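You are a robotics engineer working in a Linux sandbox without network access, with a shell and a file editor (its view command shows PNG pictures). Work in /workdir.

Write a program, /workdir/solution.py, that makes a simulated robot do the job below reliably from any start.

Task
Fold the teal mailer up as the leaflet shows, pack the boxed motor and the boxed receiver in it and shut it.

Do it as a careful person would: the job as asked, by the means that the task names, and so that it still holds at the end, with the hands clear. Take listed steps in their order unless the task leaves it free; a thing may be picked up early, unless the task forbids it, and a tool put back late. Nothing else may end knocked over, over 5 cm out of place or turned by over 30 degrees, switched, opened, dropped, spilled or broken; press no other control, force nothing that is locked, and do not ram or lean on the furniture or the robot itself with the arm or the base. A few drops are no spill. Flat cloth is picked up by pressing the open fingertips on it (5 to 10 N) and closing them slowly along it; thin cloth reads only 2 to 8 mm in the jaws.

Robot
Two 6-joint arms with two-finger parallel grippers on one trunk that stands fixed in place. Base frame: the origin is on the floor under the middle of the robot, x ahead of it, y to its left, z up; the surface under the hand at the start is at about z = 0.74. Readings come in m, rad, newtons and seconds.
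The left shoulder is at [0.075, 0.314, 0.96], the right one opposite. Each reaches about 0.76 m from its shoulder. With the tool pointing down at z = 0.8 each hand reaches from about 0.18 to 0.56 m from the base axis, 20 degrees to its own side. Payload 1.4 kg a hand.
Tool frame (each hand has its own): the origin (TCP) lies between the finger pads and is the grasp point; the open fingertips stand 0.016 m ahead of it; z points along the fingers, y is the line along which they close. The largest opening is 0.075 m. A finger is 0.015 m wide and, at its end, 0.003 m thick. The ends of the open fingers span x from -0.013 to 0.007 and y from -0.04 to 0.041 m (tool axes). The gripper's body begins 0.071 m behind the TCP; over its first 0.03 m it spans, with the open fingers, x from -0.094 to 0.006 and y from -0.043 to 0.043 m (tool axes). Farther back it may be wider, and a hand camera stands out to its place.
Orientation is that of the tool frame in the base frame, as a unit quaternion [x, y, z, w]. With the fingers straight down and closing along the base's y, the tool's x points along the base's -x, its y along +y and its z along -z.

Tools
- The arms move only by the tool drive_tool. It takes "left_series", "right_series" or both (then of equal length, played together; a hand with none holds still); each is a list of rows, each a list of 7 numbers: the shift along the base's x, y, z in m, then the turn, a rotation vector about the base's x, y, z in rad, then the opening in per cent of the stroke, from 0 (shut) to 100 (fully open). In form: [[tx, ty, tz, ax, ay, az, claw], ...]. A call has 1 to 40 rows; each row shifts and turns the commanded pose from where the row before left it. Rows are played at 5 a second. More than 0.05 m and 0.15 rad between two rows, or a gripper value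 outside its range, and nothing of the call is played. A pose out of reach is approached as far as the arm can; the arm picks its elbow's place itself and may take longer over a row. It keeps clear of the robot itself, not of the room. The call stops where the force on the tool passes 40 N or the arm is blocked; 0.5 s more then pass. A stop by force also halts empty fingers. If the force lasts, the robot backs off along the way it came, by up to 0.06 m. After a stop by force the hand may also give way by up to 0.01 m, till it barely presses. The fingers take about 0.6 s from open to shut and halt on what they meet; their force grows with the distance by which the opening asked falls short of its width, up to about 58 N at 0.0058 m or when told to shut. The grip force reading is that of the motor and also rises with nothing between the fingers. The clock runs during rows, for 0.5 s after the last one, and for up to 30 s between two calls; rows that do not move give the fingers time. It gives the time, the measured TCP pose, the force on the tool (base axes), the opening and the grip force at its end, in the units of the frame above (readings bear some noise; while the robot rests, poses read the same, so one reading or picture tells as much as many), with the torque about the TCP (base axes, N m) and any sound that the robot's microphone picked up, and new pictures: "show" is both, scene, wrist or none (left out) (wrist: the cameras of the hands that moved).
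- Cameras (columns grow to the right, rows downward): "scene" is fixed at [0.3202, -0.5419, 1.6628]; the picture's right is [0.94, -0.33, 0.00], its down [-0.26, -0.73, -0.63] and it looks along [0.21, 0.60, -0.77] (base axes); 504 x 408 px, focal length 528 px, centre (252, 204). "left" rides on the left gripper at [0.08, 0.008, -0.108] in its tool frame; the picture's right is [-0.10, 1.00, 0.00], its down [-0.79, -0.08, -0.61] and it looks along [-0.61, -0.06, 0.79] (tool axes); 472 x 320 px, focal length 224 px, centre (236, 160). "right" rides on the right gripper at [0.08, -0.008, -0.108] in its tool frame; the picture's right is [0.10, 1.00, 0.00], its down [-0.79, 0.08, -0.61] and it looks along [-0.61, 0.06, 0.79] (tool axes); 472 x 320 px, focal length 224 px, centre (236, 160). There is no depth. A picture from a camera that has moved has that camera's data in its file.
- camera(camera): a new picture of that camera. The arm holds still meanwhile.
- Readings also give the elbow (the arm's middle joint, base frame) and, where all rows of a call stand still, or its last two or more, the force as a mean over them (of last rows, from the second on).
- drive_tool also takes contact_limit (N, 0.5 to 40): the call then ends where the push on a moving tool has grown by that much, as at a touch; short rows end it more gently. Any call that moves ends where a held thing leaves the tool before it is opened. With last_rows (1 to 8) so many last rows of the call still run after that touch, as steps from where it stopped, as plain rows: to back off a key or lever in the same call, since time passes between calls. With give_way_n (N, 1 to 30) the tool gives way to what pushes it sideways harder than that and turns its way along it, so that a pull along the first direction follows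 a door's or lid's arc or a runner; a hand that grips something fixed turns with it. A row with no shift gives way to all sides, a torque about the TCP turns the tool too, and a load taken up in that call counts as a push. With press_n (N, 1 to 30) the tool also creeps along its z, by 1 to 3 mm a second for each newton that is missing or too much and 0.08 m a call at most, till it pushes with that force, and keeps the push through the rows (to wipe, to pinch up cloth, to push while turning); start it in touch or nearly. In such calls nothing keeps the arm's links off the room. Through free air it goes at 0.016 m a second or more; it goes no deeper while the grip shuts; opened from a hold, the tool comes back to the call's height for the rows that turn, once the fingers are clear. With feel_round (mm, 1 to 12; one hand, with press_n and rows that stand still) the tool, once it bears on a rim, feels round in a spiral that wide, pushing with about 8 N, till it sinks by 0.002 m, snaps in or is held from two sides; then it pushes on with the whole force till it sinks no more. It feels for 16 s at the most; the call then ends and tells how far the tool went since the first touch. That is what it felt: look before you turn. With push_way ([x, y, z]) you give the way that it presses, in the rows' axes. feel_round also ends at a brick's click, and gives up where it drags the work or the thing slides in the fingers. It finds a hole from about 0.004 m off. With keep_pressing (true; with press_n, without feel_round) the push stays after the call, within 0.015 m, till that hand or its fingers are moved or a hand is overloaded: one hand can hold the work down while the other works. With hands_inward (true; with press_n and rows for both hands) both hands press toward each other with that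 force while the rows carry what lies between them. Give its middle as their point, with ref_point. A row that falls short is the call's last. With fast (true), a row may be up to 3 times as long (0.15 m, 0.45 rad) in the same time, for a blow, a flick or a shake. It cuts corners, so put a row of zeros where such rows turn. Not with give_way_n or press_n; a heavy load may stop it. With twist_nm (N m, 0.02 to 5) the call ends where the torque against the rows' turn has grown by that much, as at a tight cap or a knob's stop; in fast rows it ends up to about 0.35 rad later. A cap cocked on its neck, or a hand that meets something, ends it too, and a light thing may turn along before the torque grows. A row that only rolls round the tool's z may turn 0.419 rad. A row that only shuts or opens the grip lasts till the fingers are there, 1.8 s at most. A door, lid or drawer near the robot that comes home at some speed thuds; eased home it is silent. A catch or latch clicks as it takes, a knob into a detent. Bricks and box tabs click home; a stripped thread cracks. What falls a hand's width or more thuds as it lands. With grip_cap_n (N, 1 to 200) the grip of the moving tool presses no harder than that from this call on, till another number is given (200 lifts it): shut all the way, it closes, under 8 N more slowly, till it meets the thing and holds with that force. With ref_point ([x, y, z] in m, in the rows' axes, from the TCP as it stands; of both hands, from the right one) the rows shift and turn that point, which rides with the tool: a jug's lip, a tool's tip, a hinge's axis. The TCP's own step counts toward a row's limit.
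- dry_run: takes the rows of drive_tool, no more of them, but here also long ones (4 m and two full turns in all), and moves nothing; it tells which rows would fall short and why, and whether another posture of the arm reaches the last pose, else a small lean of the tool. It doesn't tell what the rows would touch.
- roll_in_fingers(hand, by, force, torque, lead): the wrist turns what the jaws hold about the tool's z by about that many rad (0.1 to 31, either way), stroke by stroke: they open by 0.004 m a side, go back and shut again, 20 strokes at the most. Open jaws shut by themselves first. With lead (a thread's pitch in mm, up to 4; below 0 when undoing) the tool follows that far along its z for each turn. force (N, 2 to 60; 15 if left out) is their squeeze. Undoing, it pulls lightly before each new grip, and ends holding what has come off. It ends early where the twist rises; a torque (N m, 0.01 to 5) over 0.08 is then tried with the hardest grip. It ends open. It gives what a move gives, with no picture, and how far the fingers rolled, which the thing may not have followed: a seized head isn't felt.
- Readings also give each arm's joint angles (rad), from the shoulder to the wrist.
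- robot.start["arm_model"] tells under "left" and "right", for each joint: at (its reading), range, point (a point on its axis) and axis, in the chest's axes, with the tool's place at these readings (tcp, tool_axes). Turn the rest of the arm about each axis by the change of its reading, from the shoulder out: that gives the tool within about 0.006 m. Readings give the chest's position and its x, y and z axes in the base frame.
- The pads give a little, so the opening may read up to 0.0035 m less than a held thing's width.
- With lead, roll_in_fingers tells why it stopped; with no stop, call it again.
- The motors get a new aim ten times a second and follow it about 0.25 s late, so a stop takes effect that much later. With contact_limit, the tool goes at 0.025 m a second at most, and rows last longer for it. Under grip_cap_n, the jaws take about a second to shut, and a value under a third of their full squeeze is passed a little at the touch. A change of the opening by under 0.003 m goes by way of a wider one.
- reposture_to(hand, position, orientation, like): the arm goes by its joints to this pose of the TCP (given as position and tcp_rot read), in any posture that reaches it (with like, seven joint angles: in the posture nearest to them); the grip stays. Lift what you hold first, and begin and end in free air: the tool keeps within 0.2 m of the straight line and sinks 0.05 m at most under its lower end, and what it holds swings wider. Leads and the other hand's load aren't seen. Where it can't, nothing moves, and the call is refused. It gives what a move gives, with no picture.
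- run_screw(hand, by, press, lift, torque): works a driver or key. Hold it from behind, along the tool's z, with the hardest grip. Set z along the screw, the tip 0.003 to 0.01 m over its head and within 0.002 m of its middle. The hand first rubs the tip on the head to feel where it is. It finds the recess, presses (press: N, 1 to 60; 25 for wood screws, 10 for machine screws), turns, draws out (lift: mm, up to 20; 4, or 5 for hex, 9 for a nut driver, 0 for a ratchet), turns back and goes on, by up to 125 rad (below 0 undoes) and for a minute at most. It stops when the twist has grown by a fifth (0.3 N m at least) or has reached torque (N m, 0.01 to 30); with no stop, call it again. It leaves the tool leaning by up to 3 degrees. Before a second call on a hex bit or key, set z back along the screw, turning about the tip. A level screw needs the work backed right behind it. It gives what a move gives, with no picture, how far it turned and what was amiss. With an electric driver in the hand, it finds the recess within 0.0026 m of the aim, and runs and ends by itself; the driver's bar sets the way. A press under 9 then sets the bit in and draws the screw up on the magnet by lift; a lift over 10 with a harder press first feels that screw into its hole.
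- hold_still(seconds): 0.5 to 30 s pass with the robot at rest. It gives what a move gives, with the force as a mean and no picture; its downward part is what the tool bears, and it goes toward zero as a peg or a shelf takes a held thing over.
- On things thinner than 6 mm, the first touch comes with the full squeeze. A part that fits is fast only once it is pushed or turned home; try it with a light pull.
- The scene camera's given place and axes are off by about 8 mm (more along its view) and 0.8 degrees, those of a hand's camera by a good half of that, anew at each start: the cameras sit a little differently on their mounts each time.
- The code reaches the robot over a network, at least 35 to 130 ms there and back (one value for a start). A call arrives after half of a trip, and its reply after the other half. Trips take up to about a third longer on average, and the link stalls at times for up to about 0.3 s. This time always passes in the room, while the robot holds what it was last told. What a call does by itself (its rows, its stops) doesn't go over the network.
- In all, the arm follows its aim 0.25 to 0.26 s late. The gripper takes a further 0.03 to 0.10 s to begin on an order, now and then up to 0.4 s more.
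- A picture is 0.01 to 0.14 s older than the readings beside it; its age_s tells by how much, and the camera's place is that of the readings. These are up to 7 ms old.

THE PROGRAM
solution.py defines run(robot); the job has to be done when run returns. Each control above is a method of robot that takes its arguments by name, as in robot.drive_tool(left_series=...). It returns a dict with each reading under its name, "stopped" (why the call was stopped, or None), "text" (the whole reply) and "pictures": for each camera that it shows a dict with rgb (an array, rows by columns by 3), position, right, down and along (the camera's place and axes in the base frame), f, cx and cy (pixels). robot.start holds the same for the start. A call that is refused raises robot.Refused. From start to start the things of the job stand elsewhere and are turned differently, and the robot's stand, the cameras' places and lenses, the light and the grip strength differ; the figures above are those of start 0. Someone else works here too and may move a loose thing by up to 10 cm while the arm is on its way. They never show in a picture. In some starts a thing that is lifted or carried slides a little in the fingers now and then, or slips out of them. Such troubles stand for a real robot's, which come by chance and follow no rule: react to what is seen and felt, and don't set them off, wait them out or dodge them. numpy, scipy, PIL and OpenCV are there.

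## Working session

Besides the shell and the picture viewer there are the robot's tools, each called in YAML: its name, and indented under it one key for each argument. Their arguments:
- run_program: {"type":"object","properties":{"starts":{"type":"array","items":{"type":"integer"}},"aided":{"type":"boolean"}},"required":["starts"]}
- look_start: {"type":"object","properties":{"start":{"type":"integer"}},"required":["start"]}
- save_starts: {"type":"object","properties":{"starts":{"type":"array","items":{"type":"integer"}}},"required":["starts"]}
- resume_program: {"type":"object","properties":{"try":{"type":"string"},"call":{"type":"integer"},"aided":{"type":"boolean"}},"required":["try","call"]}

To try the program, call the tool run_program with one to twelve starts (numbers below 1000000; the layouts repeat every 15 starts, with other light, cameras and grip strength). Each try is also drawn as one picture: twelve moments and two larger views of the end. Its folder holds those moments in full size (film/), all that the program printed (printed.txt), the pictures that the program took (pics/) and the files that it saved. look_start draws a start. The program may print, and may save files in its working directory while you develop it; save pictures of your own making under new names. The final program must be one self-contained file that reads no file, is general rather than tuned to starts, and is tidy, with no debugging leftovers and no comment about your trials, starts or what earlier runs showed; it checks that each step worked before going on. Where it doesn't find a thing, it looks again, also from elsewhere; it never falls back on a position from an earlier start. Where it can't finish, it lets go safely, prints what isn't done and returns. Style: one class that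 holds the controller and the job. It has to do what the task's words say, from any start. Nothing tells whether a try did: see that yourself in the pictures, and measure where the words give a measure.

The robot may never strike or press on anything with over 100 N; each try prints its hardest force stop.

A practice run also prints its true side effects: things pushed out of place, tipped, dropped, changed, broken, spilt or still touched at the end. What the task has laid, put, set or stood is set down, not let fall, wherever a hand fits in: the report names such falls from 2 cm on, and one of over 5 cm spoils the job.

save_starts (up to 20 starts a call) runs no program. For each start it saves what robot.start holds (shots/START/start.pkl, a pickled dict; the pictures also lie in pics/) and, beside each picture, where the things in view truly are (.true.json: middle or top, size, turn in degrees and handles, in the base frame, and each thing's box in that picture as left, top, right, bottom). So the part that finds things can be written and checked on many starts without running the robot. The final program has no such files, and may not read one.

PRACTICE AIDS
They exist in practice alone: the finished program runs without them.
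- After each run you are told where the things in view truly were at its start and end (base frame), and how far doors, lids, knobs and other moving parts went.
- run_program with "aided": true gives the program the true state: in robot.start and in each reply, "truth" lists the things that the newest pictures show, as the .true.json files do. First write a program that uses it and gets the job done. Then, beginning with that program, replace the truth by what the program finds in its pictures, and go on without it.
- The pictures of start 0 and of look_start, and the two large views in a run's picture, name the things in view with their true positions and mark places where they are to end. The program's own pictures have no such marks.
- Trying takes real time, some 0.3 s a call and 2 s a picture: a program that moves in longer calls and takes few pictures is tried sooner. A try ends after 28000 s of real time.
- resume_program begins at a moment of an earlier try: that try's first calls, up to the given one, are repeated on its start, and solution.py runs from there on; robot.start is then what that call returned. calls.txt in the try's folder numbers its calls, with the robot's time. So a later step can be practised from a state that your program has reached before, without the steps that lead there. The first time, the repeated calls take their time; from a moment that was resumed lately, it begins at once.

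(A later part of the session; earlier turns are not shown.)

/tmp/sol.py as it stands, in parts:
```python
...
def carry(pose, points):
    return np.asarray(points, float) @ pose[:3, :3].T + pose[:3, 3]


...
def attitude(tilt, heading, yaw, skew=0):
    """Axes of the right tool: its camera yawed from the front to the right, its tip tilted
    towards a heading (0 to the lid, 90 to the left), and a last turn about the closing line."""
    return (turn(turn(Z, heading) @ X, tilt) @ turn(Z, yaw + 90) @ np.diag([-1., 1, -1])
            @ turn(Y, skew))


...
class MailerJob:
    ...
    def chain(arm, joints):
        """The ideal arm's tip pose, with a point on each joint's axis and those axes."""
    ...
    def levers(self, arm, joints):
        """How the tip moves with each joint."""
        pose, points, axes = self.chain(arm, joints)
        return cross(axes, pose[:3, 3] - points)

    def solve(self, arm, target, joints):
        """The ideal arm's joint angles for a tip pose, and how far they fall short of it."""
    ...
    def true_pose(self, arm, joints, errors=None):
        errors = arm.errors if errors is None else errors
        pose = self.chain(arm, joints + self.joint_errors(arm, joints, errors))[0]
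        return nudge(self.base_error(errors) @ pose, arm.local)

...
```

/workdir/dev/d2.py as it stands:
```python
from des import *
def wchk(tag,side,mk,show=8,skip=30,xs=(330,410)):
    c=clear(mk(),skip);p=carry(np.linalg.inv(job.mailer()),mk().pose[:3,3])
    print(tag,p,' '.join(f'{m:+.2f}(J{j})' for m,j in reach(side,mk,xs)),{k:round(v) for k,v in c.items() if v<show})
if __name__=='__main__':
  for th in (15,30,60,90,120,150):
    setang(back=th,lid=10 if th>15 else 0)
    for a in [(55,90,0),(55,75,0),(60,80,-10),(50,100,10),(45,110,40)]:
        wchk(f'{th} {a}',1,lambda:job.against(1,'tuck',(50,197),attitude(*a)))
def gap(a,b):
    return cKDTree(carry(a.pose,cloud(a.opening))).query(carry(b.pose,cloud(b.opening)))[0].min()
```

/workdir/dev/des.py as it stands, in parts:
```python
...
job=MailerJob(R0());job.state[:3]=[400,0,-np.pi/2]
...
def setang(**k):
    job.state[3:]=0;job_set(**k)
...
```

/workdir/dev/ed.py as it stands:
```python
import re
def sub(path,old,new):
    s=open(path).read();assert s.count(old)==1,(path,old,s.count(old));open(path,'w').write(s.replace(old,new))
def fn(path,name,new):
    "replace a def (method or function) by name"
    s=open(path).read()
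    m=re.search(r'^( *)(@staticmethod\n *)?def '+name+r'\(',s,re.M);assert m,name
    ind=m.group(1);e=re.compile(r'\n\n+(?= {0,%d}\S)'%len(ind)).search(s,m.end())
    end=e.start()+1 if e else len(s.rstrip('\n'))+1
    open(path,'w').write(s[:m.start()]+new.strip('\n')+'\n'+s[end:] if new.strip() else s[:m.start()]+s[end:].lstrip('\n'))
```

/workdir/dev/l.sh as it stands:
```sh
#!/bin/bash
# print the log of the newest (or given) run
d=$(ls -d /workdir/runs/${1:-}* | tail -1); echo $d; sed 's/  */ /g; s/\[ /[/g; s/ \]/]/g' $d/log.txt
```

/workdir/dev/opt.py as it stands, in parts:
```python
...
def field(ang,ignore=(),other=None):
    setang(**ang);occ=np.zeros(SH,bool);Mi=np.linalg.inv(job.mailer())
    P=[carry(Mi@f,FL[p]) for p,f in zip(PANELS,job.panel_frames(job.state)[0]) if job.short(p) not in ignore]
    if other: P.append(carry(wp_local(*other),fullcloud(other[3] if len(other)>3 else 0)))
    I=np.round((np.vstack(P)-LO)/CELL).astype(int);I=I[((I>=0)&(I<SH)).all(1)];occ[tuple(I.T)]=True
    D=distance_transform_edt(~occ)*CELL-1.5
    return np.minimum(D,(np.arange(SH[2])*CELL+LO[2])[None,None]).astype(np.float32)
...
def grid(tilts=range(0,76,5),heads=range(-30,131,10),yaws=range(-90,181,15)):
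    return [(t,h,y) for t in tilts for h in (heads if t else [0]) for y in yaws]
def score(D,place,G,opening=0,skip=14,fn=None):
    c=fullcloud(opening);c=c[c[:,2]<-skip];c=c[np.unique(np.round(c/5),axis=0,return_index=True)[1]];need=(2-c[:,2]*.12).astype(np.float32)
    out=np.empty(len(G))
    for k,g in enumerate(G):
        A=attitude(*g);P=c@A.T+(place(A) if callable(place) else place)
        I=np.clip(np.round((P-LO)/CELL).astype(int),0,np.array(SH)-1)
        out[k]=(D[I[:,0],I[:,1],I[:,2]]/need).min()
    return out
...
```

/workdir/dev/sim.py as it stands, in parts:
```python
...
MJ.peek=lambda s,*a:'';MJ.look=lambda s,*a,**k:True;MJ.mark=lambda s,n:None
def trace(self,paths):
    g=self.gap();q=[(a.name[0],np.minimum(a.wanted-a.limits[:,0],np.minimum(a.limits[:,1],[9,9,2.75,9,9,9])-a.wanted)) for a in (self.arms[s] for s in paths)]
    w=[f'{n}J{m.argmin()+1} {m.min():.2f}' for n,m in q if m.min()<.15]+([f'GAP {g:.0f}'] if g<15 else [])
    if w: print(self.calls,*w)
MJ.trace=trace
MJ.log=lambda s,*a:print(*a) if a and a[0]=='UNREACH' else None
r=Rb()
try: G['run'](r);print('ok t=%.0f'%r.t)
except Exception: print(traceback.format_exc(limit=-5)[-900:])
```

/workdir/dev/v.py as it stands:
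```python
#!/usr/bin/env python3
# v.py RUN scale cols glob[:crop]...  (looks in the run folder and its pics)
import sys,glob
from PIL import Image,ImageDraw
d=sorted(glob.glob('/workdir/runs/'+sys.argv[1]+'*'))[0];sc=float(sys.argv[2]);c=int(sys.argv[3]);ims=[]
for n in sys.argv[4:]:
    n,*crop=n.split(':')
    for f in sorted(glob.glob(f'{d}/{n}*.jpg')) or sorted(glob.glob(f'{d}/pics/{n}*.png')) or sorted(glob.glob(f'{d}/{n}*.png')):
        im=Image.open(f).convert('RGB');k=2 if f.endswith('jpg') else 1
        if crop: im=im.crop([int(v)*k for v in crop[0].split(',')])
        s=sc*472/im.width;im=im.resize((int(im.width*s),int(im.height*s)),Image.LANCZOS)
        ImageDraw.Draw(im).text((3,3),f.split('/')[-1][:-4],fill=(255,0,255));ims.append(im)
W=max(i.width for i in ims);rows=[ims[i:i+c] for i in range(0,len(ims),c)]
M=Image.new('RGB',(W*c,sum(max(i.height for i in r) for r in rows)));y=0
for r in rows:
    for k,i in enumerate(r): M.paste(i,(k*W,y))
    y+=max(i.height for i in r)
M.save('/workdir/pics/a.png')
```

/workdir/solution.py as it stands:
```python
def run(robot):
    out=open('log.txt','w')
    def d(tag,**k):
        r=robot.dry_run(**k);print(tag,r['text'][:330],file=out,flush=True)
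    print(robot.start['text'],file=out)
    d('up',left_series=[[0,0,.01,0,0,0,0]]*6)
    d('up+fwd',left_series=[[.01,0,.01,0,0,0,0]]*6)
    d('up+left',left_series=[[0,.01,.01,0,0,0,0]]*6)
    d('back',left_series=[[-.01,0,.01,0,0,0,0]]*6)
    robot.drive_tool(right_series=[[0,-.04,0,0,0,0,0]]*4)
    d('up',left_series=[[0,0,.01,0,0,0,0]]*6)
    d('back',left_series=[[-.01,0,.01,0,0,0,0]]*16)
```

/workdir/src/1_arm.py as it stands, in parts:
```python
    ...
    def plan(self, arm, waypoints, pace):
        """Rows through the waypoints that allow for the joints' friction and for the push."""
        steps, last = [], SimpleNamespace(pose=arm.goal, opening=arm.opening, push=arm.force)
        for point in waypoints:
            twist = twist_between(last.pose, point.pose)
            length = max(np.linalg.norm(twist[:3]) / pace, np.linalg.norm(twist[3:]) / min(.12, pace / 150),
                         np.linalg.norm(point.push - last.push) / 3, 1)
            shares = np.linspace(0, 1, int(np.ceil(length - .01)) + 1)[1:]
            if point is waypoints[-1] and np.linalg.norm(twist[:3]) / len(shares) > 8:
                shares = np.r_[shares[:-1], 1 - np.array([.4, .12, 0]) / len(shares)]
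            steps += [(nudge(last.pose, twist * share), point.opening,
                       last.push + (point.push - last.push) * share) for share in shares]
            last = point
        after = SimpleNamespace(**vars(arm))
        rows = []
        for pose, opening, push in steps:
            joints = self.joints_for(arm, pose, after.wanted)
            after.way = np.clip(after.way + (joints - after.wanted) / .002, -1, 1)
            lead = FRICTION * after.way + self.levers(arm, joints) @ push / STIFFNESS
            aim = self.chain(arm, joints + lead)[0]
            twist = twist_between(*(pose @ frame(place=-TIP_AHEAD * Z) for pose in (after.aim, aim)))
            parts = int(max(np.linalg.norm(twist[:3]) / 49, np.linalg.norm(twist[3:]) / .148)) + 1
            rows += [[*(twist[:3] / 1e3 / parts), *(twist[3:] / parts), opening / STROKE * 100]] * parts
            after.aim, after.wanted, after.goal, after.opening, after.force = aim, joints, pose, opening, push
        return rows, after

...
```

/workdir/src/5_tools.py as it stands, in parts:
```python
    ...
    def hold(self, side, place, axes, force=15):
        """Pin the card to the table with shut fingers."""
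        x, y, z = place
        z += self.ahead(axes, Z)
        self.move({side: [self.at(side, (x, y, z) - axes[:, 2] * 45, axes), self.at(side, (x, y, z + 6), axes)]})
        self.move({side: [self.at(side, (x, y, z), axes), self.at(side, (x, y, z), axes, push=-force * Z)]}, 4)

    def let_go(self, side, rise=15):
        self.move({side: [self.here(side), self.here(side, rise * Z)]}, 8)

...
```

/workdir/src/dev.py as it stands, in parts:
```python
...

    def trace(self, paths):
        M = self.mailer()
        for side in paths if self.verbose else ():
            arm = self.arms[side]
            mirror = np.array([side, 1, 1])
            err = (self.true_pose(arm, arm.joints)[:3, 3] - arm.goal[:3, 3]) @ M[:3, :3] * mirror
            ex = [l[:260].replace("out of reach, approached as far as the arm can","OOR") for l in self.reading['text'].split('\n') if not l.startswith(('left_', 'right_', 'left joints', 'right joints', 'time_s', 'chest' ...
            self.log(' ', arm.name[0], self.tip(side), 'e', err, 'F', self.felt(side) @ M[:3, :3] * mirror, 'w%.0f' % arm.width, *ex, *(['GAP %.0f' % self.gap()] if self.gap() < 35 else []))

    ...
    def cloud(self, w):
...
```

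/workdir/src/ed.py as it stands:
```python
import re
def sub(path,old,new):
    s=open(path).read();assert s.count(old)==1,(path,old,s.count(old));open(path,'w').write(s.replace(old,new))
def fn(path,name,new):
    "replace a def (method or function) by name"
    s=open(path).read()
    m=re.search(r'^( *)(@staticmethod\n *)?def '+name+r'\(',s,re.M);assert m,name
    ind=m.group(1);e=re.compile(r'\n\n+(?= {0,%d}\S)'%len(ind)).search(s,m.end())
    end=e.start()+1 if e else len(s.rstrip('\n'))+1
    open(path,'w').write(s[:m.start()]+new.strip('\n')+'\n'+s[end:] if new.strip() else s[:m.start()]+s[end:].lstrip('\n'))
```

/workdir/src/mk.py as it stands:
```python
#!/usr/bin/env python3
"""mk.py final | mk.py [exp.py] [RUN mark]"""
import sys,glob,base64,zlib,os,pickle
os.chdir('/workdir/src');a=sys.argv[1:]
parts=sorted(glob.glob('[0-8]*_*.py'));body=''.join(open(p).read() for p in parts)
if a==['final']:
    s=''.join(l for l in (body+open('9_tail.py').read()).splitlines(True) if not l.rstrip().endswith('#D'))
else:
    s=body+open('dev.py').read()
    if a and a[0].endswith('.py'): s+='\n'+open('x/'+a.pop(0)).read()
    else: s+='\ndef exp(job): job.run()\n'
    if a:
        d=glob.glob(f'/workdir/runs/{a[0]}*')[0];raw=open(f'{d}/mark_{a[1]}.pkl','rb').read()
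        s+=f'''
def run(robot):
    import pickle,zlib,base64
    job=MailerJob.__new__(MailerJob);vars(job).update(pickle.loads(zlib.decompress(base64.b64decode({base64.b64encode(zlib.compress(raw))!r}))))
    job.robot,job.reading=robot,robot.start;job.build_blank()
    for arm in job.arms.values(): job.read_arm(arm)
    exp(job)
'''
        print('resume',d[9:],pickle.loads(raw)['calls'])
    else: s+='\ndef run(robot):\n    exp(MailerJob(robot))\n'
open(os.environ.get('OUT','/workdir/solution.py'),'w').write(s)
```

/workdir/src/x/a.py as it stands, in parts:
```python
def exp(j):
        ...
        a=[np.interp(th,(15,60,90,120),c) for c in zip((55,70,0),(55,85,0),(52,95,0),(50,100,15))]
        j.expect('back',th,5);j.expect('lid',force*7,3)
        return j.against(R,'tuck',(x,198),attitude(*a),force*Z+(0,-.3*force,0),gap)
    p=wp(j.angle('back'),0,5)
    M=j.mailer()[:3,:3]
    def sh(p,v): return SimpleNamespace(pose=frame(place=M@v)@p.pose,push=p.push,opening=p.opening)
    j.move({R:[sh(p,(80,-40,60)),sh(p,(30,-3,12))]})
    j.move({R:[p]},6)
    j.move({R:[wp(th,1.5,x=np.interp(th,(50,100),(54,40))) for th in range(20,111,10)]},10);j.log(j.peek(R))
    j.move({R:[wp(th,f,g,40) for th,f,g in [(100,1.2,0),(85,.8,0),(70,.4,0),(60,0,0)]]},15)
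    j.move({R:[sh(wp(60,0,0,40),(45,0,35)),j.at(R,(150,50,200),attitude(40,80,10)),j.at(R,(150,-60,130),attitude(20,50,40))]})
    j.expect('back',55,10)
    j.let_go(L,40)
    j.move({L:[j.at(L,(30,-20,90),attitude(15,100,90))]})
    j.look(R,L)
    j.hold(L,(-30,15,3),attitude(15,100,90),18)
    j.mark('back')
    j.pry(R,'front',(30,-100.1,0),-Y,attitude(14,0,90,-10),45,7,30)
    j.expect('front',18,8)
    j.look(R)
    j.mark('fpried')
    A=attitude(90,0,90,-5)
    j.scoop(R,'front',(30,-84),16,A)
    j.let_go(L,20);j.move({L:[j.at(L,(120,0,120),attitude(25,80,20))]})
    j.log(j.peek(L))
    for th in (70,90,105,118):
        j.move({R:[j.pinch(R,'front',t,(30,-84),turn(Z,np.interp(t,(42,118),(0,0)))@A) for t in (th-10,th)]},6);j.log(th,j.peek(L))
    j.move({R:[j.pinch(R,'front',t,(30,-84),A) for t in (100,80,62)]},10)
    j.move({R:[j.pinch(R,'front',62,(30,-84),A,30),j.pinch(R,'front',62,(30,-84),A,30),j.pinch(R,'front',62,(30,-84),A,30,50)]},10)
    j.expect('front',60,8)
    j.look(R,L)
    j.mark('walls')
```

resume_program:
  try: "035_start3"
  call: 86
  aided: true

```text
start 3: the program ran to its end; ended at 129 s after 7 calls; force stops 0; side effects: mb box is still touched; picture: runs/036_start3/film.png
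truly, at the start (base frame, m): teal mailer middle [0.452, -0.034, 0.741], turned -96.0 degrees; boxed motor middle [0.39, 0.242, 0.75], turned 45.0 degrees; teal mailer inside top [0.456, -0.034, 0.743], turned -96.0 degrees; boxed receiver middle [0.404, -0.3, 0.748], turned 23.0 degrees; teal mailer right front ear middle [0.371, -0.125, 0.741], turned to -0.0 degrees (shut 90.0, open 0.0); teal mailer right inner wall middle [0.434, -0.208, 0.741], turned to -0.0 degrees (shut 90.0, open 0.0); teal mailer right wall top middle [0.437, -0.177, 0.741], turned to -0.0 degrees (shut 90.0, open 0.0); teal mailer right outer wall middle [0.441, -0.145, 0.741], turned to -0.0 degrees (shut 90.0, open 0.0); teal mailer left front ear middle [0.39, 0.072, 0.741], turned to -0.0 degrees (shut 90.0, open 0.0); teal mailer front wall middle [0.379, -0.026, 0.741], turned to 0.0 degrees (shut 90.0, open 0.0); teal mailer right back ear middle [0.513, -0.139, 0.741], turned to 0.0 degrees (shut 90.0, open 0.0); teal mailer left outer wall middle [0.462, 0.078, 0.741], turned to -0.0 degrees (shut 90.0, open 0.0); teal mailer left wall top middle [0.466, 0.11, 0.741], turned to -0.0 degrees (shut 90.0, open 0.0); teal mailer left inner wall middle [0.469, 0.14, 0.741], turned to -0.0 degrees (shut 90.0, open 0.0); teal mailer back wall middle [0.524, -0.041, 0.741], turned to -0.0 degrees (shut 90.0, open 0.0); teal mailer right lid wing middle [0.586, -0.14, 0.741], turned to 0.0 degrees (shut 90.0, open 0.0)
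truly, at the end (base frame, m): teal mailer middle [0.41, 0.002, 0.741], turned -89.0 degrees; boxed motor middle [0.39, 0.242, 0.75], turned 45.0 degrees; teal mailer inside top [0.414, 0.002, 0.743], turned -89.0 degrees; boxed receiver middle [0.404, -0.3, 0.748], turned 23.0 degrees; teal mailer back wall middle [0.473, 0.003, 0.763], turned to 48.8 degrees (shut 90.0, open 0.0); teal mailer front wall middle [0.337, 0.001, 0.742], turned to 0.1 degrees (shut 90.0, open 0.0); teal mailer right outer wall middle [0.412, -0.11, 0.741], turned to 0.0 degrees (shut 90.0, open 0.0); teal mailer right back ear middle [0.469, -0.095, 0.766], turned to 20.3 degrees (shut 90.0, open 0.0); teal mailer right front ear middle [0.34, -0.098, 0.742], turned to 0.0 degrees (shut 90.0, open 0.0); teal mailer right wall top middle [0.412, -0.142, 0.742], turned to 0.4 degrees (shut 90.0, open 0.0); teal mailer lid middle [0.515, 0.004, 0.82], turned to 8.4 degrees (shut 90.0, open 0.0); teal mailer right lid wing middle [0.517, -0.089, 0.82], turned to 0.1 degrees (shut 90.0, open 0.0); teal mailer left outer wall middle [0.408, 0.114, 0.742], turned to 0.1 degrees (shut 90.0, open 0.0); teal mailer left back ear middle [0.47, 0.102, 0.762], turned to 0.1 degrees (shut 90.0, open 0.0); teal mailer right inner wall middle [0.413, -0.173, 0.742], turned to -0.0 degrees (shut 90.0, open 0.0); teal mailer left front ear middle [0.337, 0.1, 0.742], turned to 0.0 degrees (shut 90.0, open 0.0)
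truly, parts that move: teal mailer right front ear turns from 90 (shut) to 0 (open) degrees: -0 at the start, -0 to -0 on the way, 0 at the end; teal mailer right inner wall turns from 90 (shut) to 0 (open) degrees: -0 at the start, -0 to -0 on the way, -0 at the end; teal mailer right wall top turns from 90 (shut) to 0 (open) degrees: -0 at the start, -0 to 0.4 on the way, 0.4 at the end; teal mailer right outer wall turns from 90 (shut) to 0 (open) degrees: -0 at the start, -0.1 to -0 on the way, 0 at the end; teal mailer left front ear turns from 90 (shut) to 0 (open) degrees: -0 at the start, -0 to -0 on the way, 0 at the end; teal mailer front wall turns from 90 (shut) to 0 (open) degrees: 0 at the start, 0 to 0.1 on the way, 0.1 at the end; teal mailer right back ear turns from 90 (shut) to 0 (open) degrees: 0 at the start, 0 to 21 on the way, 20.3 at the end; teal mailer left outer wall turns from 90 (shut) to 0 (open) degrees: -0 at the start, -0 to 0.1 on the way, 0.1 at the end
```

```bash
/workdir/dev/l.sh
```

```text
/workdir/runs/036_start3
time_s: 127.6
left_position: [0.4001, -0.0374, 0.7547]
left_tcp_rot: [0.646, 0.648, 0.275, 0.297]
left_force: [-2.8, 1.8, 18.1]
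left_ft_torque: [0.02, -0.14, -0.03]
left_gripper_width: 0.0
left_grip_force: 45.1
left_joint angles: [1.049, 0.918, 0.0, 1.737, -0.042, 2.25, -0.709]
left_elbow: [0.1727, 0.0995, 1.1205]
right_position: [0.3519, -0.1495, 0.8899]
right_tcp_rot: [-0.356, 0.911, 0.119, 0.169]
right_force: [3.0, 1.2, -0.2]
right_ft_torque: [-0.01, 0.04, -0.02]
right_gripper_width: 0.0
right_grip_force: 45.1
right_joint angles: [0.403, 0.113, 0.0, 2.077, 0.597, 1.347, -0.3]
right_elbow: [0.1062, -0.2807, 1.2213]
right joints allow a turn about the tool's z of: [2.443, -1.745]
chest position: [-0.0004, 0.0, 0.9599]
chest axes: [[1.0, 0.0, 0.0003], [0.0, 1.0, 0.0], [-0.0003, 0.0, 1.0]]
up every row is in reach
up+fwd every row is in reach
up+left every row is in reach
back every row is in reach
up every row is in reach
back left hand would fall short: row 11, 12, 13, 14, 15, 16 (row 11: the arm would meet the robot's body; short by 0.014 m and 0.0 rad; no clear posture reaches the last pose from here; it does with the tool turned by [0.017, 0.262, 0.017] rad about the base axes)
```

```bash
cd /workdir/dev; cat > d4.py <<'EOF'
from d2 import *
qL=np.array([1.049,0.918,1.737,-0.042,2.25,-0.709]);qR=np.array([0.403,0.113,2.077,0.597,1.347,-0.3])
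for s,q in ((-1,qL),(1,qR)):
    pose,pts,ax=job.chain(job.arms[s],q);print(s,pose[:3,3]);print(pts);print(ax)
print(job.arms[1].limits)
def body(s,q):
    pose,pts,ax=job.chain(job.arms[s],q)
    return carry(pose,cloud(0)),np.vstack([np.linspace(a,b,20) for a,b in zip(pts[1:],pts[2:])])
a,b=body(-1,qL),body(1,qR)
for i in (0,1):
    for k in (0,1): print(i,k,cKDTree(a[i]).query(b[k])[0].min())
EOF
python3 d4.py; python3 v.py 035 2 1 film/11
```

```text
-1 [412.1 -37.7 744.2]
[[  60.   300.1  919.1]
 [  70.   282.7  960. ]
 [ 174.5  100.9 1120.3]
 [ 258.   -44.4  931.9]
 [ 293.7 -106.3  887.9]
 [ 302.8  -77.7  844.3]]
[[ 0.   0.  -1. ]
 [ 0.9  0.5 -0. ]
 [ 0.9  0.5 -0. ]
 [ 0.9  0.5  0. ]
 [ 0.4 -0.7  0.5]
 [-0.7  0.   0.7]]
1 [ 355.6 -143.7  875.5]
[[  60.  -299.9  919.1]
 [  78.3 -292.   960. ]
 [ 105.8 -280.4 1222.3]
 [ 321.3 -188.4 1129. ]
 [ 379.1 -163.9 1073.2]
 [ 352.9 -166.6 1027.3]]
[[ 0.   0.   1. ]
 [-0.4  0.9 -0. ]
 [-0.4  0.9 -0. ]
 [-0.4  0.9  0. ]
 [-0.9 -0.4 -0.3]
 [ 0.2  0.3 -0.9]]
[[-2.6  3. ]
 [-1.5  2.1]
 [ 0.   3.1]
 [-1.5  1.5]
 [ 0.   3.1]
 [-2.1  2.1]]
0 0 27.343315031036166
0 1 152.15554221311461
1 0 58.40480926380227
1 1 162.96478108291896
```

View /workdir/pics/a.png

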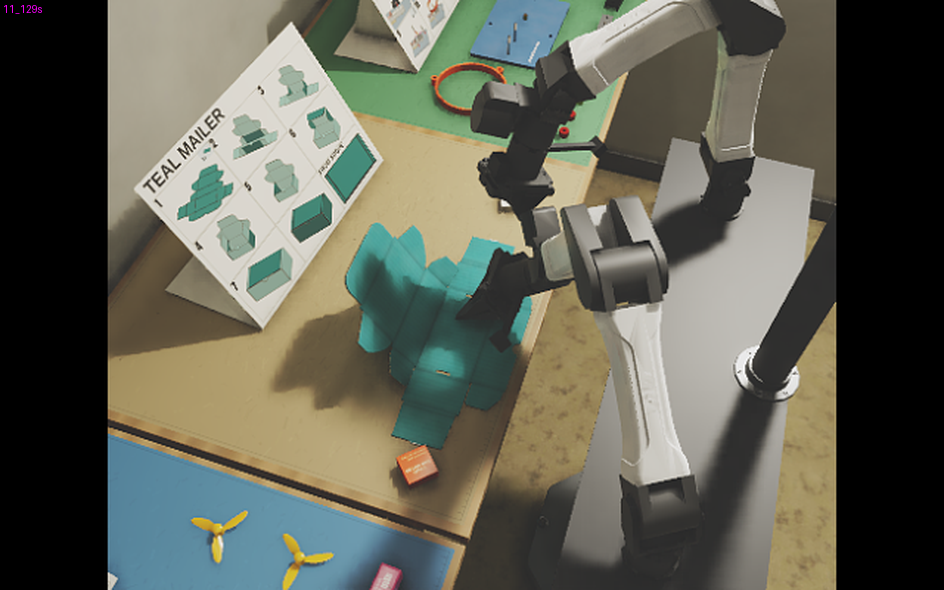

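```bash
cd /workdir/src; python3 - <<'EOF'
from ed import *
fn('dev.py','gap','''    def body(self, arm, joints):
        pose, p, ax = self.chain(arm, joints)
        links = np.vstack([np.linspace(a, b, 14) for a, b in [(p[2], p[3]), (p[3], p[4]), (p[4], p[5]), (p[4] - 30 * ax[4], p[4] + 30 * ax[4])]])
        return carry(pose, self.cloud(arm.width)), links

    def gap(self):
        from scipy.spatial import cKDTree
        shift = lambda arm: self.true_pose(arm, arm.joints) @ np.linalg.inv(self.chain(arm, arm.joints)[0])
        a, b = [[carry(shift(arm), q) for q in self.body(arm, arm.joints)] for arm in self.arms.values()]
        return min(cKDTree(a[i]).query(b[k], distance_upper_bound=160)[0].min() - 40 * (i + k) for i in (0, 1) for k in (0, 1))
''')
sub('x/a.py',"j.at(R,(150,50,200),attitude(40,80,10)),j.at(R,(150,-60,130),attitude(20,50,40))","j.at(R,(150,50,200),attitude(40,80,10)),j.at(R,(190,-20,130),attitude(35,70,20))")
sub('x/a.py',"A=attitude(90,0,90,-5)","A=attitude(90,0,90,-15)")
sub('x/a.py',"(70,90,105,118)","(70,90,102,112)")
sub('x/a.py',"range(20,111,10)","range(20,116,10)")
EOF
./mk.py a.py 031 lifted;/workdir/dev/sim.py
```

```text
resume runs/031_start3 80
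83 GAP 12
93 GAP -19
ok t=71
```

```bash
cd /workdir/dev; python3 - <<'EOF'
s=open('d2.py').read()
s=s[:s.index('def gap')]+'''def gap(a,b,sa=-1):
    "a: waypoint of side sa, b of the other"
    A,B=[job.arms[s] for s in (sa,-sa)];A.width,B.width=a.opening,b.opening
    a,b=[job.body(arm,job.solve(arm,w.pose,USUAL_POSTURE)[0]) for arm,w in ((A,a),(B,b))]
    return min(cKDTree(a[i]).query(b[k])[0].min()-36*(i+k) for i in (0,1) for k in (0,1))
'''
open('d2.py','w').write(s)
EOF
sed -i 's/- 40 \* (i + k)/- 36 * (i + k)/' ../src/dev.py
cat > d3.py <<'EOF'
from d2 import *
for px,sk in ((30,-10),(30,-20),(45,-20)):
 ps=[(0,(px,-86,5),(14,0,90,sk),30),(45,(px,-69,45),(14,0,90,sk),30),(42,(px,-75,30),(48,0,90,-15),10)]
 print(px,sk)
 for hp in [(-30,15,5),(-15,15,5)]:
  for a in [(15,100,90),(22,90,90),(22,110,90),(25,100,70),(35,100,50)]:
    setang(back=52,be=10,lid=8)
    h=lambda:job.at(-1,np.array(hp,float),attitude(*a))
    wchk(f'{a} '+' '.join('%.0f'%gap(h(),job.at(1,np.array(p,float),attitude(*b),o)) for _,p,b,o in ps),-1,h,15)
EOF
python3 d3.py
```

```text
30 -10
(15, 100, 90) 32 -12 62 [30. 15.  5.] +0.93(J4) +0.69(J4) {}
(22, 90, 90) 27 -16 58 [30. 15.  5.] +0.96(J3) +0.93(J4) {}
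(22, 110, 90) 38 -5 69 [30. 15.  5.] +0.95(J4) +0.68(J4) {}
(25, 100, 70) 35 -0 65 [30. 15.  5.] +1.05(J3) +0.82(J4) {'lid': 7, 'Rw': 7}
(35, 100, 50) 33 19 74 [30. 15.  5.] +0.96(J3) +0.95(J4) {'back': 7, 'lid': -1, 'tuck': 8}
(15, 100, 90) 31 -10 62 [15. 15.  5.] +0.96(J4) +0.73(J4) {}
(22, 90, 90) 28 -12 60 [15. 15.  5.] +0.90(J3) +0.96(J4) {}
(22, 110, 90) 39 0 72 [15. 15.  5.] +0.97(J4) +0.71(J4) {}
(25, 100, 70) 36 6 68 [15. 15.  5.] +0.99(J3) +0.84(J4) {'lid': 7}
(35, 100, 50) 43 28 77 [15. 15.  5.] +0.91(J3) +0.95(J4) {'back': 7, 'lid': -1, 'tuck': 8}
30 -20
(15, 100, 90) 28 -11 62 [30. 15.  5.] +0.93(J4) +0.69(J4) {}
(22, 90, 90) 27 -8 58 [30. 15.  5.] +0.96(J3) +0.93(J4) {}
(22, 110, 90) 40 6 69 [30. 15.  5.] +0.95(J4) +0.68(J4) {}
(25, 100, 70) 37 14 65 [30. 15.  5.] +1.05(J3) +0.82(J4) {'lid': 7, 'Rw': 7}
(35, 100, 50) 46 34 74 [30. 15.  5.] +0.96(J3) +0.95(J4) {'back': 7, 'lid': -1, 'tuck': 8}
(15, 100, 90) 31 -4 62 [15. 15.  5.] +0.96(J4) +0.73(J4) {}
(22, 90, 90) 29 1 60 [15. 15.  5.] +0.90(J3) +0.96(J4) {}
(22, 110, 90) 40 14 72 [15. 15.  5.] +0.97(J4) +0.71(J4) {}
(25, 100, 70) 37 23 68 [15. 15.  5.] +0.99(J3) +0.84(J4) {'lid': 7}
(35, 100, 50) 46 37 77 [15. 15.  5.] +0.91(J3) +0.95(J4) {'back': 7, 'lid': -1, 'tuck': 8}
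45 -20
(15, 100, 90) 31 -4 62 [30. 15.  5.] +0.93(J4) +0.69(J4) {}
(22, 90, 90) 29 1 60 [30. 15.  5.] +0.96(J3) +0.93(J4) {}
(22, 110, 90) 40 14 72 [30. 15.  5.] +0.95(J4) +0.68(J4) {}
(25, 100, 70) 37 24 68 [30. 15.  5.] +1.05(J3) +0.82(J4) {'lid': 7, 'Rw': 7}
(35, 100, 50) 46 37 77 [30. 15.  5.] +0.96(J3) +0.95(J4) {'back': 7, 'lid': -1, 'tuck': 8}
(15, 100, 90) 33 4 64 [15. 15.  5.] +0.96(J4) +0.73(J4) {}
(22, 90, 90) 30 8 62 [15. 15.  5.] +0.90(J3) +0.96(J4) {}
(22, 110, 90) 42 22 74 [15. 15.  5.] +0.97(J4) +0.71(J4) {}
(25, 100, 70) 38 32 73 [15. 15.  5.] +0.99(J3) +0.84(J4) {'lid': 7}
(35, 100, 50) 47 41 82 [15. 15.  5.] +0.91(J3) +0.95(J4) {'back': 7, 'lid': -1, 'tuck': 8}
```

```bash
cd /workdir/src; python3 - <<'EOF'
from ed import *
sub('x/a.py',"j.at(L,(30,-20,90),attitude(15,100,90))","j.at(L,(30,-20,90),attitude(28,95,70))")
sub('x/a.py',"j.hold(L,(-30,15,3),attitude(15,100,90),18)","j.hold(L,(-22,10,3),attitude(28,95,70),18)")
sub('x/a.py',"attitude(14,0,90,-10),45,7,30","attitude(14,0,90,-20),45,7,30")
EOF
./mk.py a.py 031 lifted;/workdir/dev/sim.py
```

```text
resume runs/031_start3 80
ok t=71
```

resume_program:
  try: "031_start3"
  call: 80
  aided: true

```text
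start 3: the program crashed; ended at 147 s after 17 calls; force stops 0; side effects: mb box is still touched; mb box front is still touched; picture: runs/037_start3/film.png
truly, at the start (base frame, m): teal mailer middle [0.452, -0.034, 0.741], turned -96.0 degrees; boxed motor middle [0.39, 0.242, 0.75], turned 45.0 degrees; teal mailer inside top [0.456, -0.034, 0.743], turned -96.0 degrees; boxed receiver middle [0.404, -0.3, 0.748], turned 23.0 degrees; teal mailer right front ear middle [0.371, -0.125, 0.741], turned to -0.0 degrees (shut 90.0, open 0.0); teal mailer right inner wall middle [0.434, -0.208, 0.741], turned to -0.0 degrees (shut 90.0, open 0.0); teal mailer right wall top middle [0.437, -0.177, 0.741], turned to -0.0 degrees (shut 90.0, open 0.0); teal mailer right outer wall middle [0.441, -0.145, 0.741], turned to -0.0 degrees (shut 90.0, open 0.0); teal mailer left front ear middle [0.39, 0.072, 0.741], turned to -0.0 degrees (shut 90.0, open 0.0); teal mailer front wall middle [0.379, -0.026, 0.741], turned to 0.0 degrees (shut 90.0, open 0.0); teal mailer right back ear middle [0.513, -0.139, 0.741], turned to 0.0 degrees (shut 90.0, open 0.0); teal mailer left outer wall middle [0.462, 0.078, 0.741], turned to -0.0 degrees (shut 90.0, open 0.0); teal mailer left wall top middle [0.466, 0.11, 0.741], turned to -0.0 degrees (shut 90.0, open 0.0); teal mailer left inner wall middle [0.469, 0.14, 0.741], turned to -0.0 degrees (shut 90.0, open 0.0); teal mailer back wall middle [0.524, -0.041, 0.741], turned to -0.0 degrees (shut 90.0, open 0.0); teal mailer right lid wing middle [0.586, -0.14, 0.741], turned to 0.0 degrees (shut 90.0, open 0.0)
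truly, at the end (base frame, m): teal mailer middle [0.41, 0.002, 0.741], turned -89.0 degrees; boxed motor middle [0.39, 0.242, 0.75], turned 45.0 degrees; teal mailer inside top [0.414, 0.002, 0.743], turned -89.0 degrees; boxed receiver middle [0.404, -0.3, 0.748], turned 23.0 degrees; teal mailer front wall middle [0.337, 0.001, 0.743], turned to 2.3 degrees (shut 90.0, open 0.0); teal mailer back wall middle [0.473, 0.003, 0.763], turned to 48.9 degrees (shut 90.0, open 0.0); teal mailer right front ear middle [0.34, -0.098, 0.743], turned to 0.0 degrees (shut 90.0, open 0.0); teal mailer right back ear middle [0.469, -0.095, 0.766], turned to 20.2 degrees (shut 90.0, open 0.0); teal mailer right outer wall middle [0.412, -0.11, 0.741], turned to 0.0 degrees (shut 90.0, open 0.0); teal mailer lid middle [0.515, 0.004, 0.821], turned to 8.4 degrees (shut 90.0, open 0.0); teal mailer left back ear middle [0.47, 0.102, 0.762], turned to 0.1 degrees (shut 90.0, open 0.0); teal mailer left outer wall middle [0.408, 0.114, 0.742], turned to 0.1 degrees (shut 90.0, open 0.0); teal mailer right wall top middle [0.413, -0.142, 0.742], turned to 0.4 degrees (shut 90.0, open 0.0); teal mailer left front ear middle [0.337, 0.1, 0.743], turned to 0.0 degrees (shut 90.0, open 0.0); teal mailer right lid wing middle [0.517, -0.089, 0.82], turned to 0.1 degrees (shut 90.0, open 0.0); teal mailer left lid wing middle [0.513, 0.096, 0.82], turned to 0.2 degrees (shut 90.0, open 0.0)
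truly, parts that move: teal mailer right front ear turns from 90 (shut) to 0 (open) degrees: -0 at the start, -0 to -0 on the way, 0 at the end; teal mailer right inner wall turns from 90 (shut) to 0 (open) degrees: -0 at the start, -0 to -0 on the way, -0 at the end; teal mailer right wall top turns from 90 (shut) to 0 (open) degrees: -0 at the start, -0 to 0.4 on the way, 0.4 at the end; teal mailer right outer wall turns from 90 (shut) to 0 (open) degrees: -0 at the start, -0.1 to -0 on the way, 0 at the end; teal mailer left front ear turns from 90 (shut) to 0 (open) degrees: -0 at the start, -0 to -0 on the way, 0 at the end; teal mailer front wall turns from 90 (shut) to 0 (open) degrees: 0 at the start, 0 to 2.3 on the way, 2.3 at the end; teal mailer right back ear turns from 90 (shut) to 0 (open) degrees: 0 at the start, 0 to 21 on the way, 20.2 at the end; teal mailer left outer wall turns from 90 (shut) to 0 (open) degrees: -0 at the start, -0 to 0.1 on the way, 0.1 at the end
Traceback (most recent call last):
  File "solution.py", line 994, in run
    exp(job)
    ~~~^^^^^
  File "solution.py", line 973, in exp
    j.pry(R,'front',(30,-100.1,0),-Y,attitude(14,0,90,-20),45,7,30)
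    ~~~~~^^^^^^^^^^^^^^^^^^^^^^^^^^^^^^^^^^^^^^^^^^^^^^^^^^^^^^^^^^
  File "solution.py", line 820, in pry
    go(3, (0, 0, 0, force, -1), (0, 0, 0, force, 0),
    ~~^^^^^^^^^^^^^^^^^^^^^^^^^^^^^^^^^^^^^^^^^^^^^^
  File "solution.py", line 814, in go
    self.move({side: path}, pace)
    ~~~~~~~~~^^^^^^^^^^^^^^^^^^^^
  File "solution.py", line 296, in move
    raise Failed('an arm was stopped on its way')
<run_path>.Failed: an arm was stopped on its way
```

```bash
/workdir/dev/l.sh
```

```text
/workdir/runs/037_start3
81 r [82. 199.3 28.3] e [-2. 2.1 2.6] F [0.7 -0.6 0.1] w0
82 r [52.3 200.8 15.4] e [-1.7 0.6 1.6] F [0.4 -0.1 0.1] w0
83 r [38.7 -12.5 140.4] e [-1.3 5.1 -1.5] F [0.9 -1.9 -0.5] w0 GAP 17
84 [0.41, 0.002, 0.741] -89.0 back=98.9 lid=24.1 tuck=0.9 Rbe=20.5
85 r [39.5 150.6 121.6] e [-0.5 4.1 1.8] F [-0. -0.1 -0.] w0
86 r [189.7 -20.2 131.3] e [-0.3 -0.2 1.3] F [-0.3 0.4 -0.7] w0
87 l [-26.5 13. 41.5] e [2.8 -0.7 -3.3] F [0. -0.8 0.9] w0
88 l [30.7 -19.8 90.1] e [0.7 0.2 0.1] F [-0.2 -0. 0.] w0
90 LOOK [1, -1] 0.94/366 [397.9 1.] -88.9 d [-0.8 -0.8] back=49(49) lid=7(8) Rbe=22
91 l [-21.8 9.1 12.8] e [0.2 -0.9 0.8] F [0.1 -0. 0.1] w0
92 l [-18.4 5.6 0.9] e [3.6 -4.4 -5.2] F [0.7 -0.3 -15.8] w0
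92 MARK back t=138
93 r [28.8 -95.1 11.5] e [-1.2 -2. -0.8] F [-0. 0.5 -0.4] w30 GAP 35
94 LOOK [1] 0.88/74 [398.5 0.5] -89.5 d [0.6 -0.5] back=49(49) lid=8(8) Rbe=20(20)
95 r [29.3 -94.2 5.9] e [-0.7 -1.2 -0.4] F [0.1 0.3 -4.] w30 GAP 33
96 r [32.4 -81.7 7.3] e [2.4 4.4 1.1] F [-0.9 9.4 -4.1] w30 GAP 22
97 r [31.7 -81.5 11.] e [1.7 -10.7 -35.] F [10.2 -4.5 25.2] w31 right hand OOR: row 5 (row 5: the arm would meet the other arm; short by 0.003 m and 0.0 rad) GAP 23
```

```bash
cd /workdir/src; python3 - <<'EOF'
from ed import *
fn('dev.py','gap','''    def gap(self, joints=None):
        from scipy.spatial import cKDTree
        if joints is None:
            shift = lambda arm: self.true_pose(arm, arm.joints) @ np.linalg.inv(self.chain(arm, arm.joints)[0])
            a, b = [[carry(shift(arm), q) for q in self.body(arm, arm.joints)] for arm in self.arms.values()]
        else:
            a, b = [self.body(arm, q) for arm, q in zip(self.arms.values(), joints)]
        return min(cKDTree(a[i]).query(b[k], distance_upper_bound=160)[0].min() - 36 * (i + k) for i in (0, 1) for k in (0, 1))
''')
sub('1_arm.py',"            aim = self.chain(arm, joints + lead)[0]\n","            aim = self.chain(arm, joints + lead)[0]\n            after.rows = getattr(after, 'rows', [])[:len(rows)] + [(joints, joints + lead, opening)]  #D\n")
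s=open('../dev/sim.py').read()
a=s.index('def trace');b=s.index('MJ.trace')
s=s[:a]+'''def trace(self,paths):
    for a in self.arms.values():
        if not hasattr(a,'rows'): a.rows=[(a.wanted,self.solve(a,a.aim,a.wanted)[0],a.opening)]
    rows=[a.rows if a.side in paths else a.rows[-1:] for a in self.arms.values()]
    n=max(map(len,rows));g=[];m=[]
    for i in sorted({*range(0,n,2),n-1}):
        r=[x[min(i,len(x)-1)] for x in rows]
        for a,x in zip(self.arms.values(),r): a.width=x[2]
        g.append([self.gap([x[k] for x in r]) for k in (0,1)]+[i])
    g=np.array(g);w=[]
    for a,rr in zip(self.arms.values(),rows):
        if a.side in paths:
            q=np.array([x[k] for x in rr for k in (0,1)]);mg=np.minimum(q-a.limits[:,0],np.minimum(a.limits[:,1],[9,9,2.75,9,9,9])-q).min(0)
            if mg.min()<.12: w.append(f'{a.name[0]}J{mg.argmin()+1} {mg.min():.2f}')
    for k,nm in enumerate(('GAP','AIMGAP')):
        if g[:,k].min()<(12,22)[k]: w.append(f'{nm} {g[:,k].min():.0f}@{g[g[:,k].argmin(),2]:.0f}/{n}')
    if os.environ.get('V'): print(self.calls,g.round().tolist())
    if w: print(self.calls,[f'{f.name}:{f.lineno}' for f in traceback.extract_stack()[-5:-2] if 'solution' in f.filename],*w)
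'''+s[b:]
open('../dev/sim.py','w').write(s)
EOF
./mk.py a.py 037 back >/dev/null; python3 - <<'EOF'
s=open('/workdir/src/x/a.py').read()
a=s.index("    def wp");b=s.index("    j.pry(")
open('/workdir/src/x/b.py','w').write(s[:a]+s[b:])
EOF
./mk.py b.py 037 back; V=1 /workdir/dev/sim.py | head -12
```

```text
resume runs/037_start3 92
93 [[79.0, 129.0, 0.0], [57.0, 94.0, 2.0], [31.0, 67.0, 4.0], [18.0, 41.0, 6.0], [32.0, 32.0, 8.0], [38.0, 28.0, 10.0], [40.0, 30.0, 12.0], [39.0, 31.0, 13.0]]
94 [[39.0, 30.0, 0.0], [39.0, 32.0, 2.0], [39.0, 35.0, 3.0]]
95 [[37.0, 27.0, 0.0], [32.0, 17.0, 2.0], [32.0, 1.0, 4.0], [32.0, -4.0, 5.0]]
95 ['exp:959', 'pry:820', 'go:815'] AIMGAP -4@5/6
96 [[32.0, -2.0, 0.0], [32.0, -1.0, 2.0], [31.0, -3.0, 4.0], [31.0, -7.0, 6.0], [30.0, -5.0, 8.0], [28.0, -5.0, 10.0], [27.0, -6.0, 12.0], [24.0, -8.0, 14.0], [21.0, -9.0, 16.0], [18.0, -10.0, 18.0]]
96 ['exp:959', 'pry:821', 'go:815'] AIMGAP -10@18/19
97 [[21.0, 2.0, 0.0], [28.0, 9.0, 2.0], [28.0, 22.0, 4.0], [38.0, 29.0, 6.0], [46.0, 35.0, 8.0]]
97 ['exp:959', 'pry:824', 'go:815'] AIMGAP 2@0/9
98 [[63.0, 48.0, 0.0], [78.0, 60.0, 2.0], [84.0, 71.0, 4.0], [85.0, 52.0, 6.0], [86.0, 51.0, 8.0]]
99 [[83.0, 48.0, 0.0], [77.0, 41.0, 2.0], [70.0, 33.0, 4.0], [62.0, 26.0, 6.0], [56.0, 19.0, 8.0], [53.0, 18.0, 9.0]]
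99 ['run:980', 'exp:964', 'scoop:847'] AIMGAP 18@9/10
100 [[60.0, 25.0, 0.0], [64.0, 28.0, 2.0]]
```

```bash
cd /workdir/dev; cat >> d2.py <<'EOF'
def qs(side,w):
    arm=job.arms[side];q,m=job.solve(arm,w.pose,USUAL_POSTURE);qa=q+job.levers(arm,q)@w.push/STIFFNESS
    lim=arm.limits.copy();lim[2]=[.4,2.7];arm.width=w.opening
    mg=min(np.minimum(x-lim[:,0],lim[:,1]-x).min() for x in (q,qa)) if m<1 else -1
    return mg,[job.body(arm,x) for x in (q,qa)]
def trees(side,ws):
    B=[qs(side,w)[1] for w in ws]
    return [[cKDTree(np.vstack([b[k][i] for b in B])) for i in (0,1)] for k in (0,1)]
def gaps(T,b):
    return [min(T[k][i].query(b[k][n],distance_upper_bound=150)[0].min()-36*(i+n) for i in (0,1) for n in (0,1)) for k in (0,1)]
def holders(tag,ws,angs,places,force=16,G=None,n=6,side=-1):
    "best holder attitudes against the other hand's waypoints ws and the card states angs"
    import opt
    st=job.state.copy();T=trees(-side,ws);G=G or opt.grid(range(0,56,7),range(0,151,15),range(-60,121,15))
    D=np.min([opt.field(a,['floor']) for a in angs],0);job.state=st
    for p in places:
        p=np.array(p,float);S=opt.score(D,p,G);res=[]
        for i in np.argsort(-S)[:260]:
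            if S[i]<.5: break
            mg,b=qs(side,job.at(side,p,attitude(*G[i]),0,(0,0,-force)))
            if mg>.1:
                g=gaps(T,b);res.append((min(g[0]-5,g[1],S[i]*25),G[i],S[i],mg,g))
        print(tag,p,' | '.join(f'{a} c{s:.1f} m{m:.2f} g{g[0]:.0f}/{g[1]:.0f}' for _,a,s,m,g in sorted(res,reverse=True)[:n]),flush=True)
EOF
cat > d3.py <<'EOF'
from d2 import *
for yaw,sk in ((90,-20),(90,-32)):
  A=attitude(15,0,yaw,sk);px=35
  ws=[job.at(1,np.array(p,float),A,30,f) for p,f in [((px,-86,6),(0,8.5,-3.5)),((px,-73,42),(0,6.5,0))]]+[job.at(1,np.array((px,-75,30.)),attitude(48,0,90,-15),10)]
  for ang in (dict(),dict(back=50,lid=8)):
    holders(f'{sk} {ang}',ws,[ang],[(-25,10,5),(-15,15,5)],n=4)
EOF
time python3 d3.py
```

```text
-20 {} [-25.  10.   5.] (14, 120, 45) c4.6 m0.45 g15/4 | (14, 105, 45) c4.7 m0.62 g13/2 | (7, 135, -60) c4.6 m0.40 g12/2 | (7, 120, -60) c4.6 m0.40 g8/2
-20 {} [-15.  15.   5.] (14, 105, 45) c4.7 m0.63 g23/9 | (14, 120, 60) c4.7 m0.50 g18/5 | (14, 90, 45) c4.7 m0.75 g20/4 | (14, 135, 60) c4.5 m0.28 g14/4
-20 {'back': 50, 'lid': 8} [-25.  10.   5.] (35, 90, 75) c2.2 m1.01 g23/0 | (28, 90, 75) c2.5 m1.02 g18/-3 | (21, 105, 90) c2.1 m0.78 g11/-4 | (42, 45, -30) c2.3 m0.50 g0/1
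-20 {'back': 50, 'lid': 8} [-15.  15.   5.] (28, 90, 75) c2.2 m1.02 g28/1 | (21, 90, 75) c2.2 m0.90 g16/1 | (35, 90, 90) c2.1 m0.95 g16/-0 | (42, 45, 0) c2.2 m0.55 g1/-3
-32 {} [-25.  10.   5.] (14, 120, 45) c4.6 m0.45 g33/6 | (14, 120, 60) c4.7 m0.49 g30/6 | (14, 105, 30) c4.6 m0.62 g13/6 | (14, 135, 60) c4.7 m0.25 g34/5
-32 {} [-15.  15.   5.] (14, 90, 30) c4.7 m0.74 g21/14 | (14, 105, 45) c4.7 m0.63 g36/14 | (14, 135, 60) c4.5 m0.28 g41/13 | (14, 120, 60) c4.7 m0.50 g38/11
-32 {'back': 50, 'lid': 8} [-25.  10.   5.] (35, 90, 90) c2.3 m0.96 g12/3 | (35, 75, 60) c2.4 m0.87 g22/2 | (35, 90, 75) c2.2 m1.01 g28/1 | (35, 75, 75) c2.4 m0.84 g13/1
-32 {'back': 50, 'lid': 8} [-15.  15.   5.] (35, 60, 45) c2.3 m0.77 g17/4 | (35, 90, 90) c2.1 m0.95 g18/2 | (28, 90, 75) c2.2 m1.02 g32/2 | (35, 75, 75) c2.4 m0.83 g18/1
real	0m59.218s
user	0m56.589s
sys	0m1.989s
```

```bash
cd /workdir/dev; sed -i 's/for i in np.argsort(-S)\[:260\]:/for i in np.argsort(-S):/' d2.py; cat > d3.py <<'EOF'
from d2 import *
import opt
G=opt.grid((15,25,35,45),range(60,136,15),range(0,106,15))
for yaw,sk in ((90,-25),):
  A=attitude(15,0,yaw,sk);px=28
  ws=[job.at(1,np.array(p,float),A,24,f) for p,f in [((px,-89,6),(0,7.5,-3)),((px,-78,38),(0,6,0))]]
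  for ang in (dict(),dict(back=50,lid=8)):
    holders(f'{sk} {ang}',ws,[ang],[(-20,20,5),(0,10,5),(10,10,5)],14,G,n=4)
EOF
time python3 d3.py
```

```text
-25 {} [-20.  20.   5.] (45, 120, 60) c2.0 m0.45 g75/63 | (45, 105, 45) c2.0 m0.77 g65/55 | (35, 120, 45) c2.8 m0.42 g68/50 | (45, 90, 30) c2.2 m0.86 g55/49
-25 {} [ 0. 10.  5.] (35, 120, 30) c2.9 m0.55 g64/56 | (35, 120, 45) c3.1 m0.56 g63/54 | (45, 120, 60) c2.0 m0.55 g72/60 | (45, 105, 45) c2.0 m0.77 g62/59
-25 {} [10. 10.  5.] (35, 120, 30) c2.9 m0.55 g71/62 | (35, 120, 45) c3.1 m0.57 g65/60 | (35, 135, 60) c3.1 m0.18 g70/56 | (35, 105, 30) c3.1 m0.90 g61/58
-25 {'back': 50, 'lid': 8} [-20.  20.   5.] (45, 75, 45) c0.6 m0.77 g34/23 | (45, 60, 30) c1.0 m0.63 g21/19 | (25, 105, 75) c0.7 m0.78 g45/9 | (45, 90, 75) c0.6 m0.88 g45/7
-25 {'back': 50, 'lid': 8} [ 0. 10.  5.] (45, 75, 45) c1.2 m0.68 g33/31 | (45, 90, 60) c1.0 m0.86 g48/29 | (35, 75, 45) c1.0 m0.84 g28/20 | (45, 60, 15) c1.1 m0.55 g23/40
-25 {'back': 50, 'lid': 8} [10. 10.  5.] (45, 75, 45) c1.2 m0.66 g39/38 | (35, 75, 45) c1.0 m0.81 g32/26 | (45, 90, 60) c1.0 m0.85 g52/36 | (35, 90, 60) c1.0 m0.97 g45/23
real	0m21.866s
user	0m20.832s
sys	0m1.203s
```

```bash
cd /workdir/src; python3 - <<'EOF'
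from ed import *
sub('x/b.py',"    j.pry(R,'front',(30,-100.1,0),-Y,attitude(14,0,90,-20),45,7,30)","    j.let_go(L,30);j.hold(L,(-8,10,3),attitude(45,80,50),16)\n    j.pry(R,'front',(28,-100.1,0),-Y,attitude(15,0,90,-25),40,6,24)")
EOF
./mk.py b.py 037 back;/workdir/dev/sim.py
```

```text
resume runs/037_start3 92
98 ['exp:960', 'pry:820', 'go:815'] AIMGAP 20@4/5
99 ['exp:960', 'pry:821', 'go:815'] AIMGAP 10@6/19
ok t=48
```

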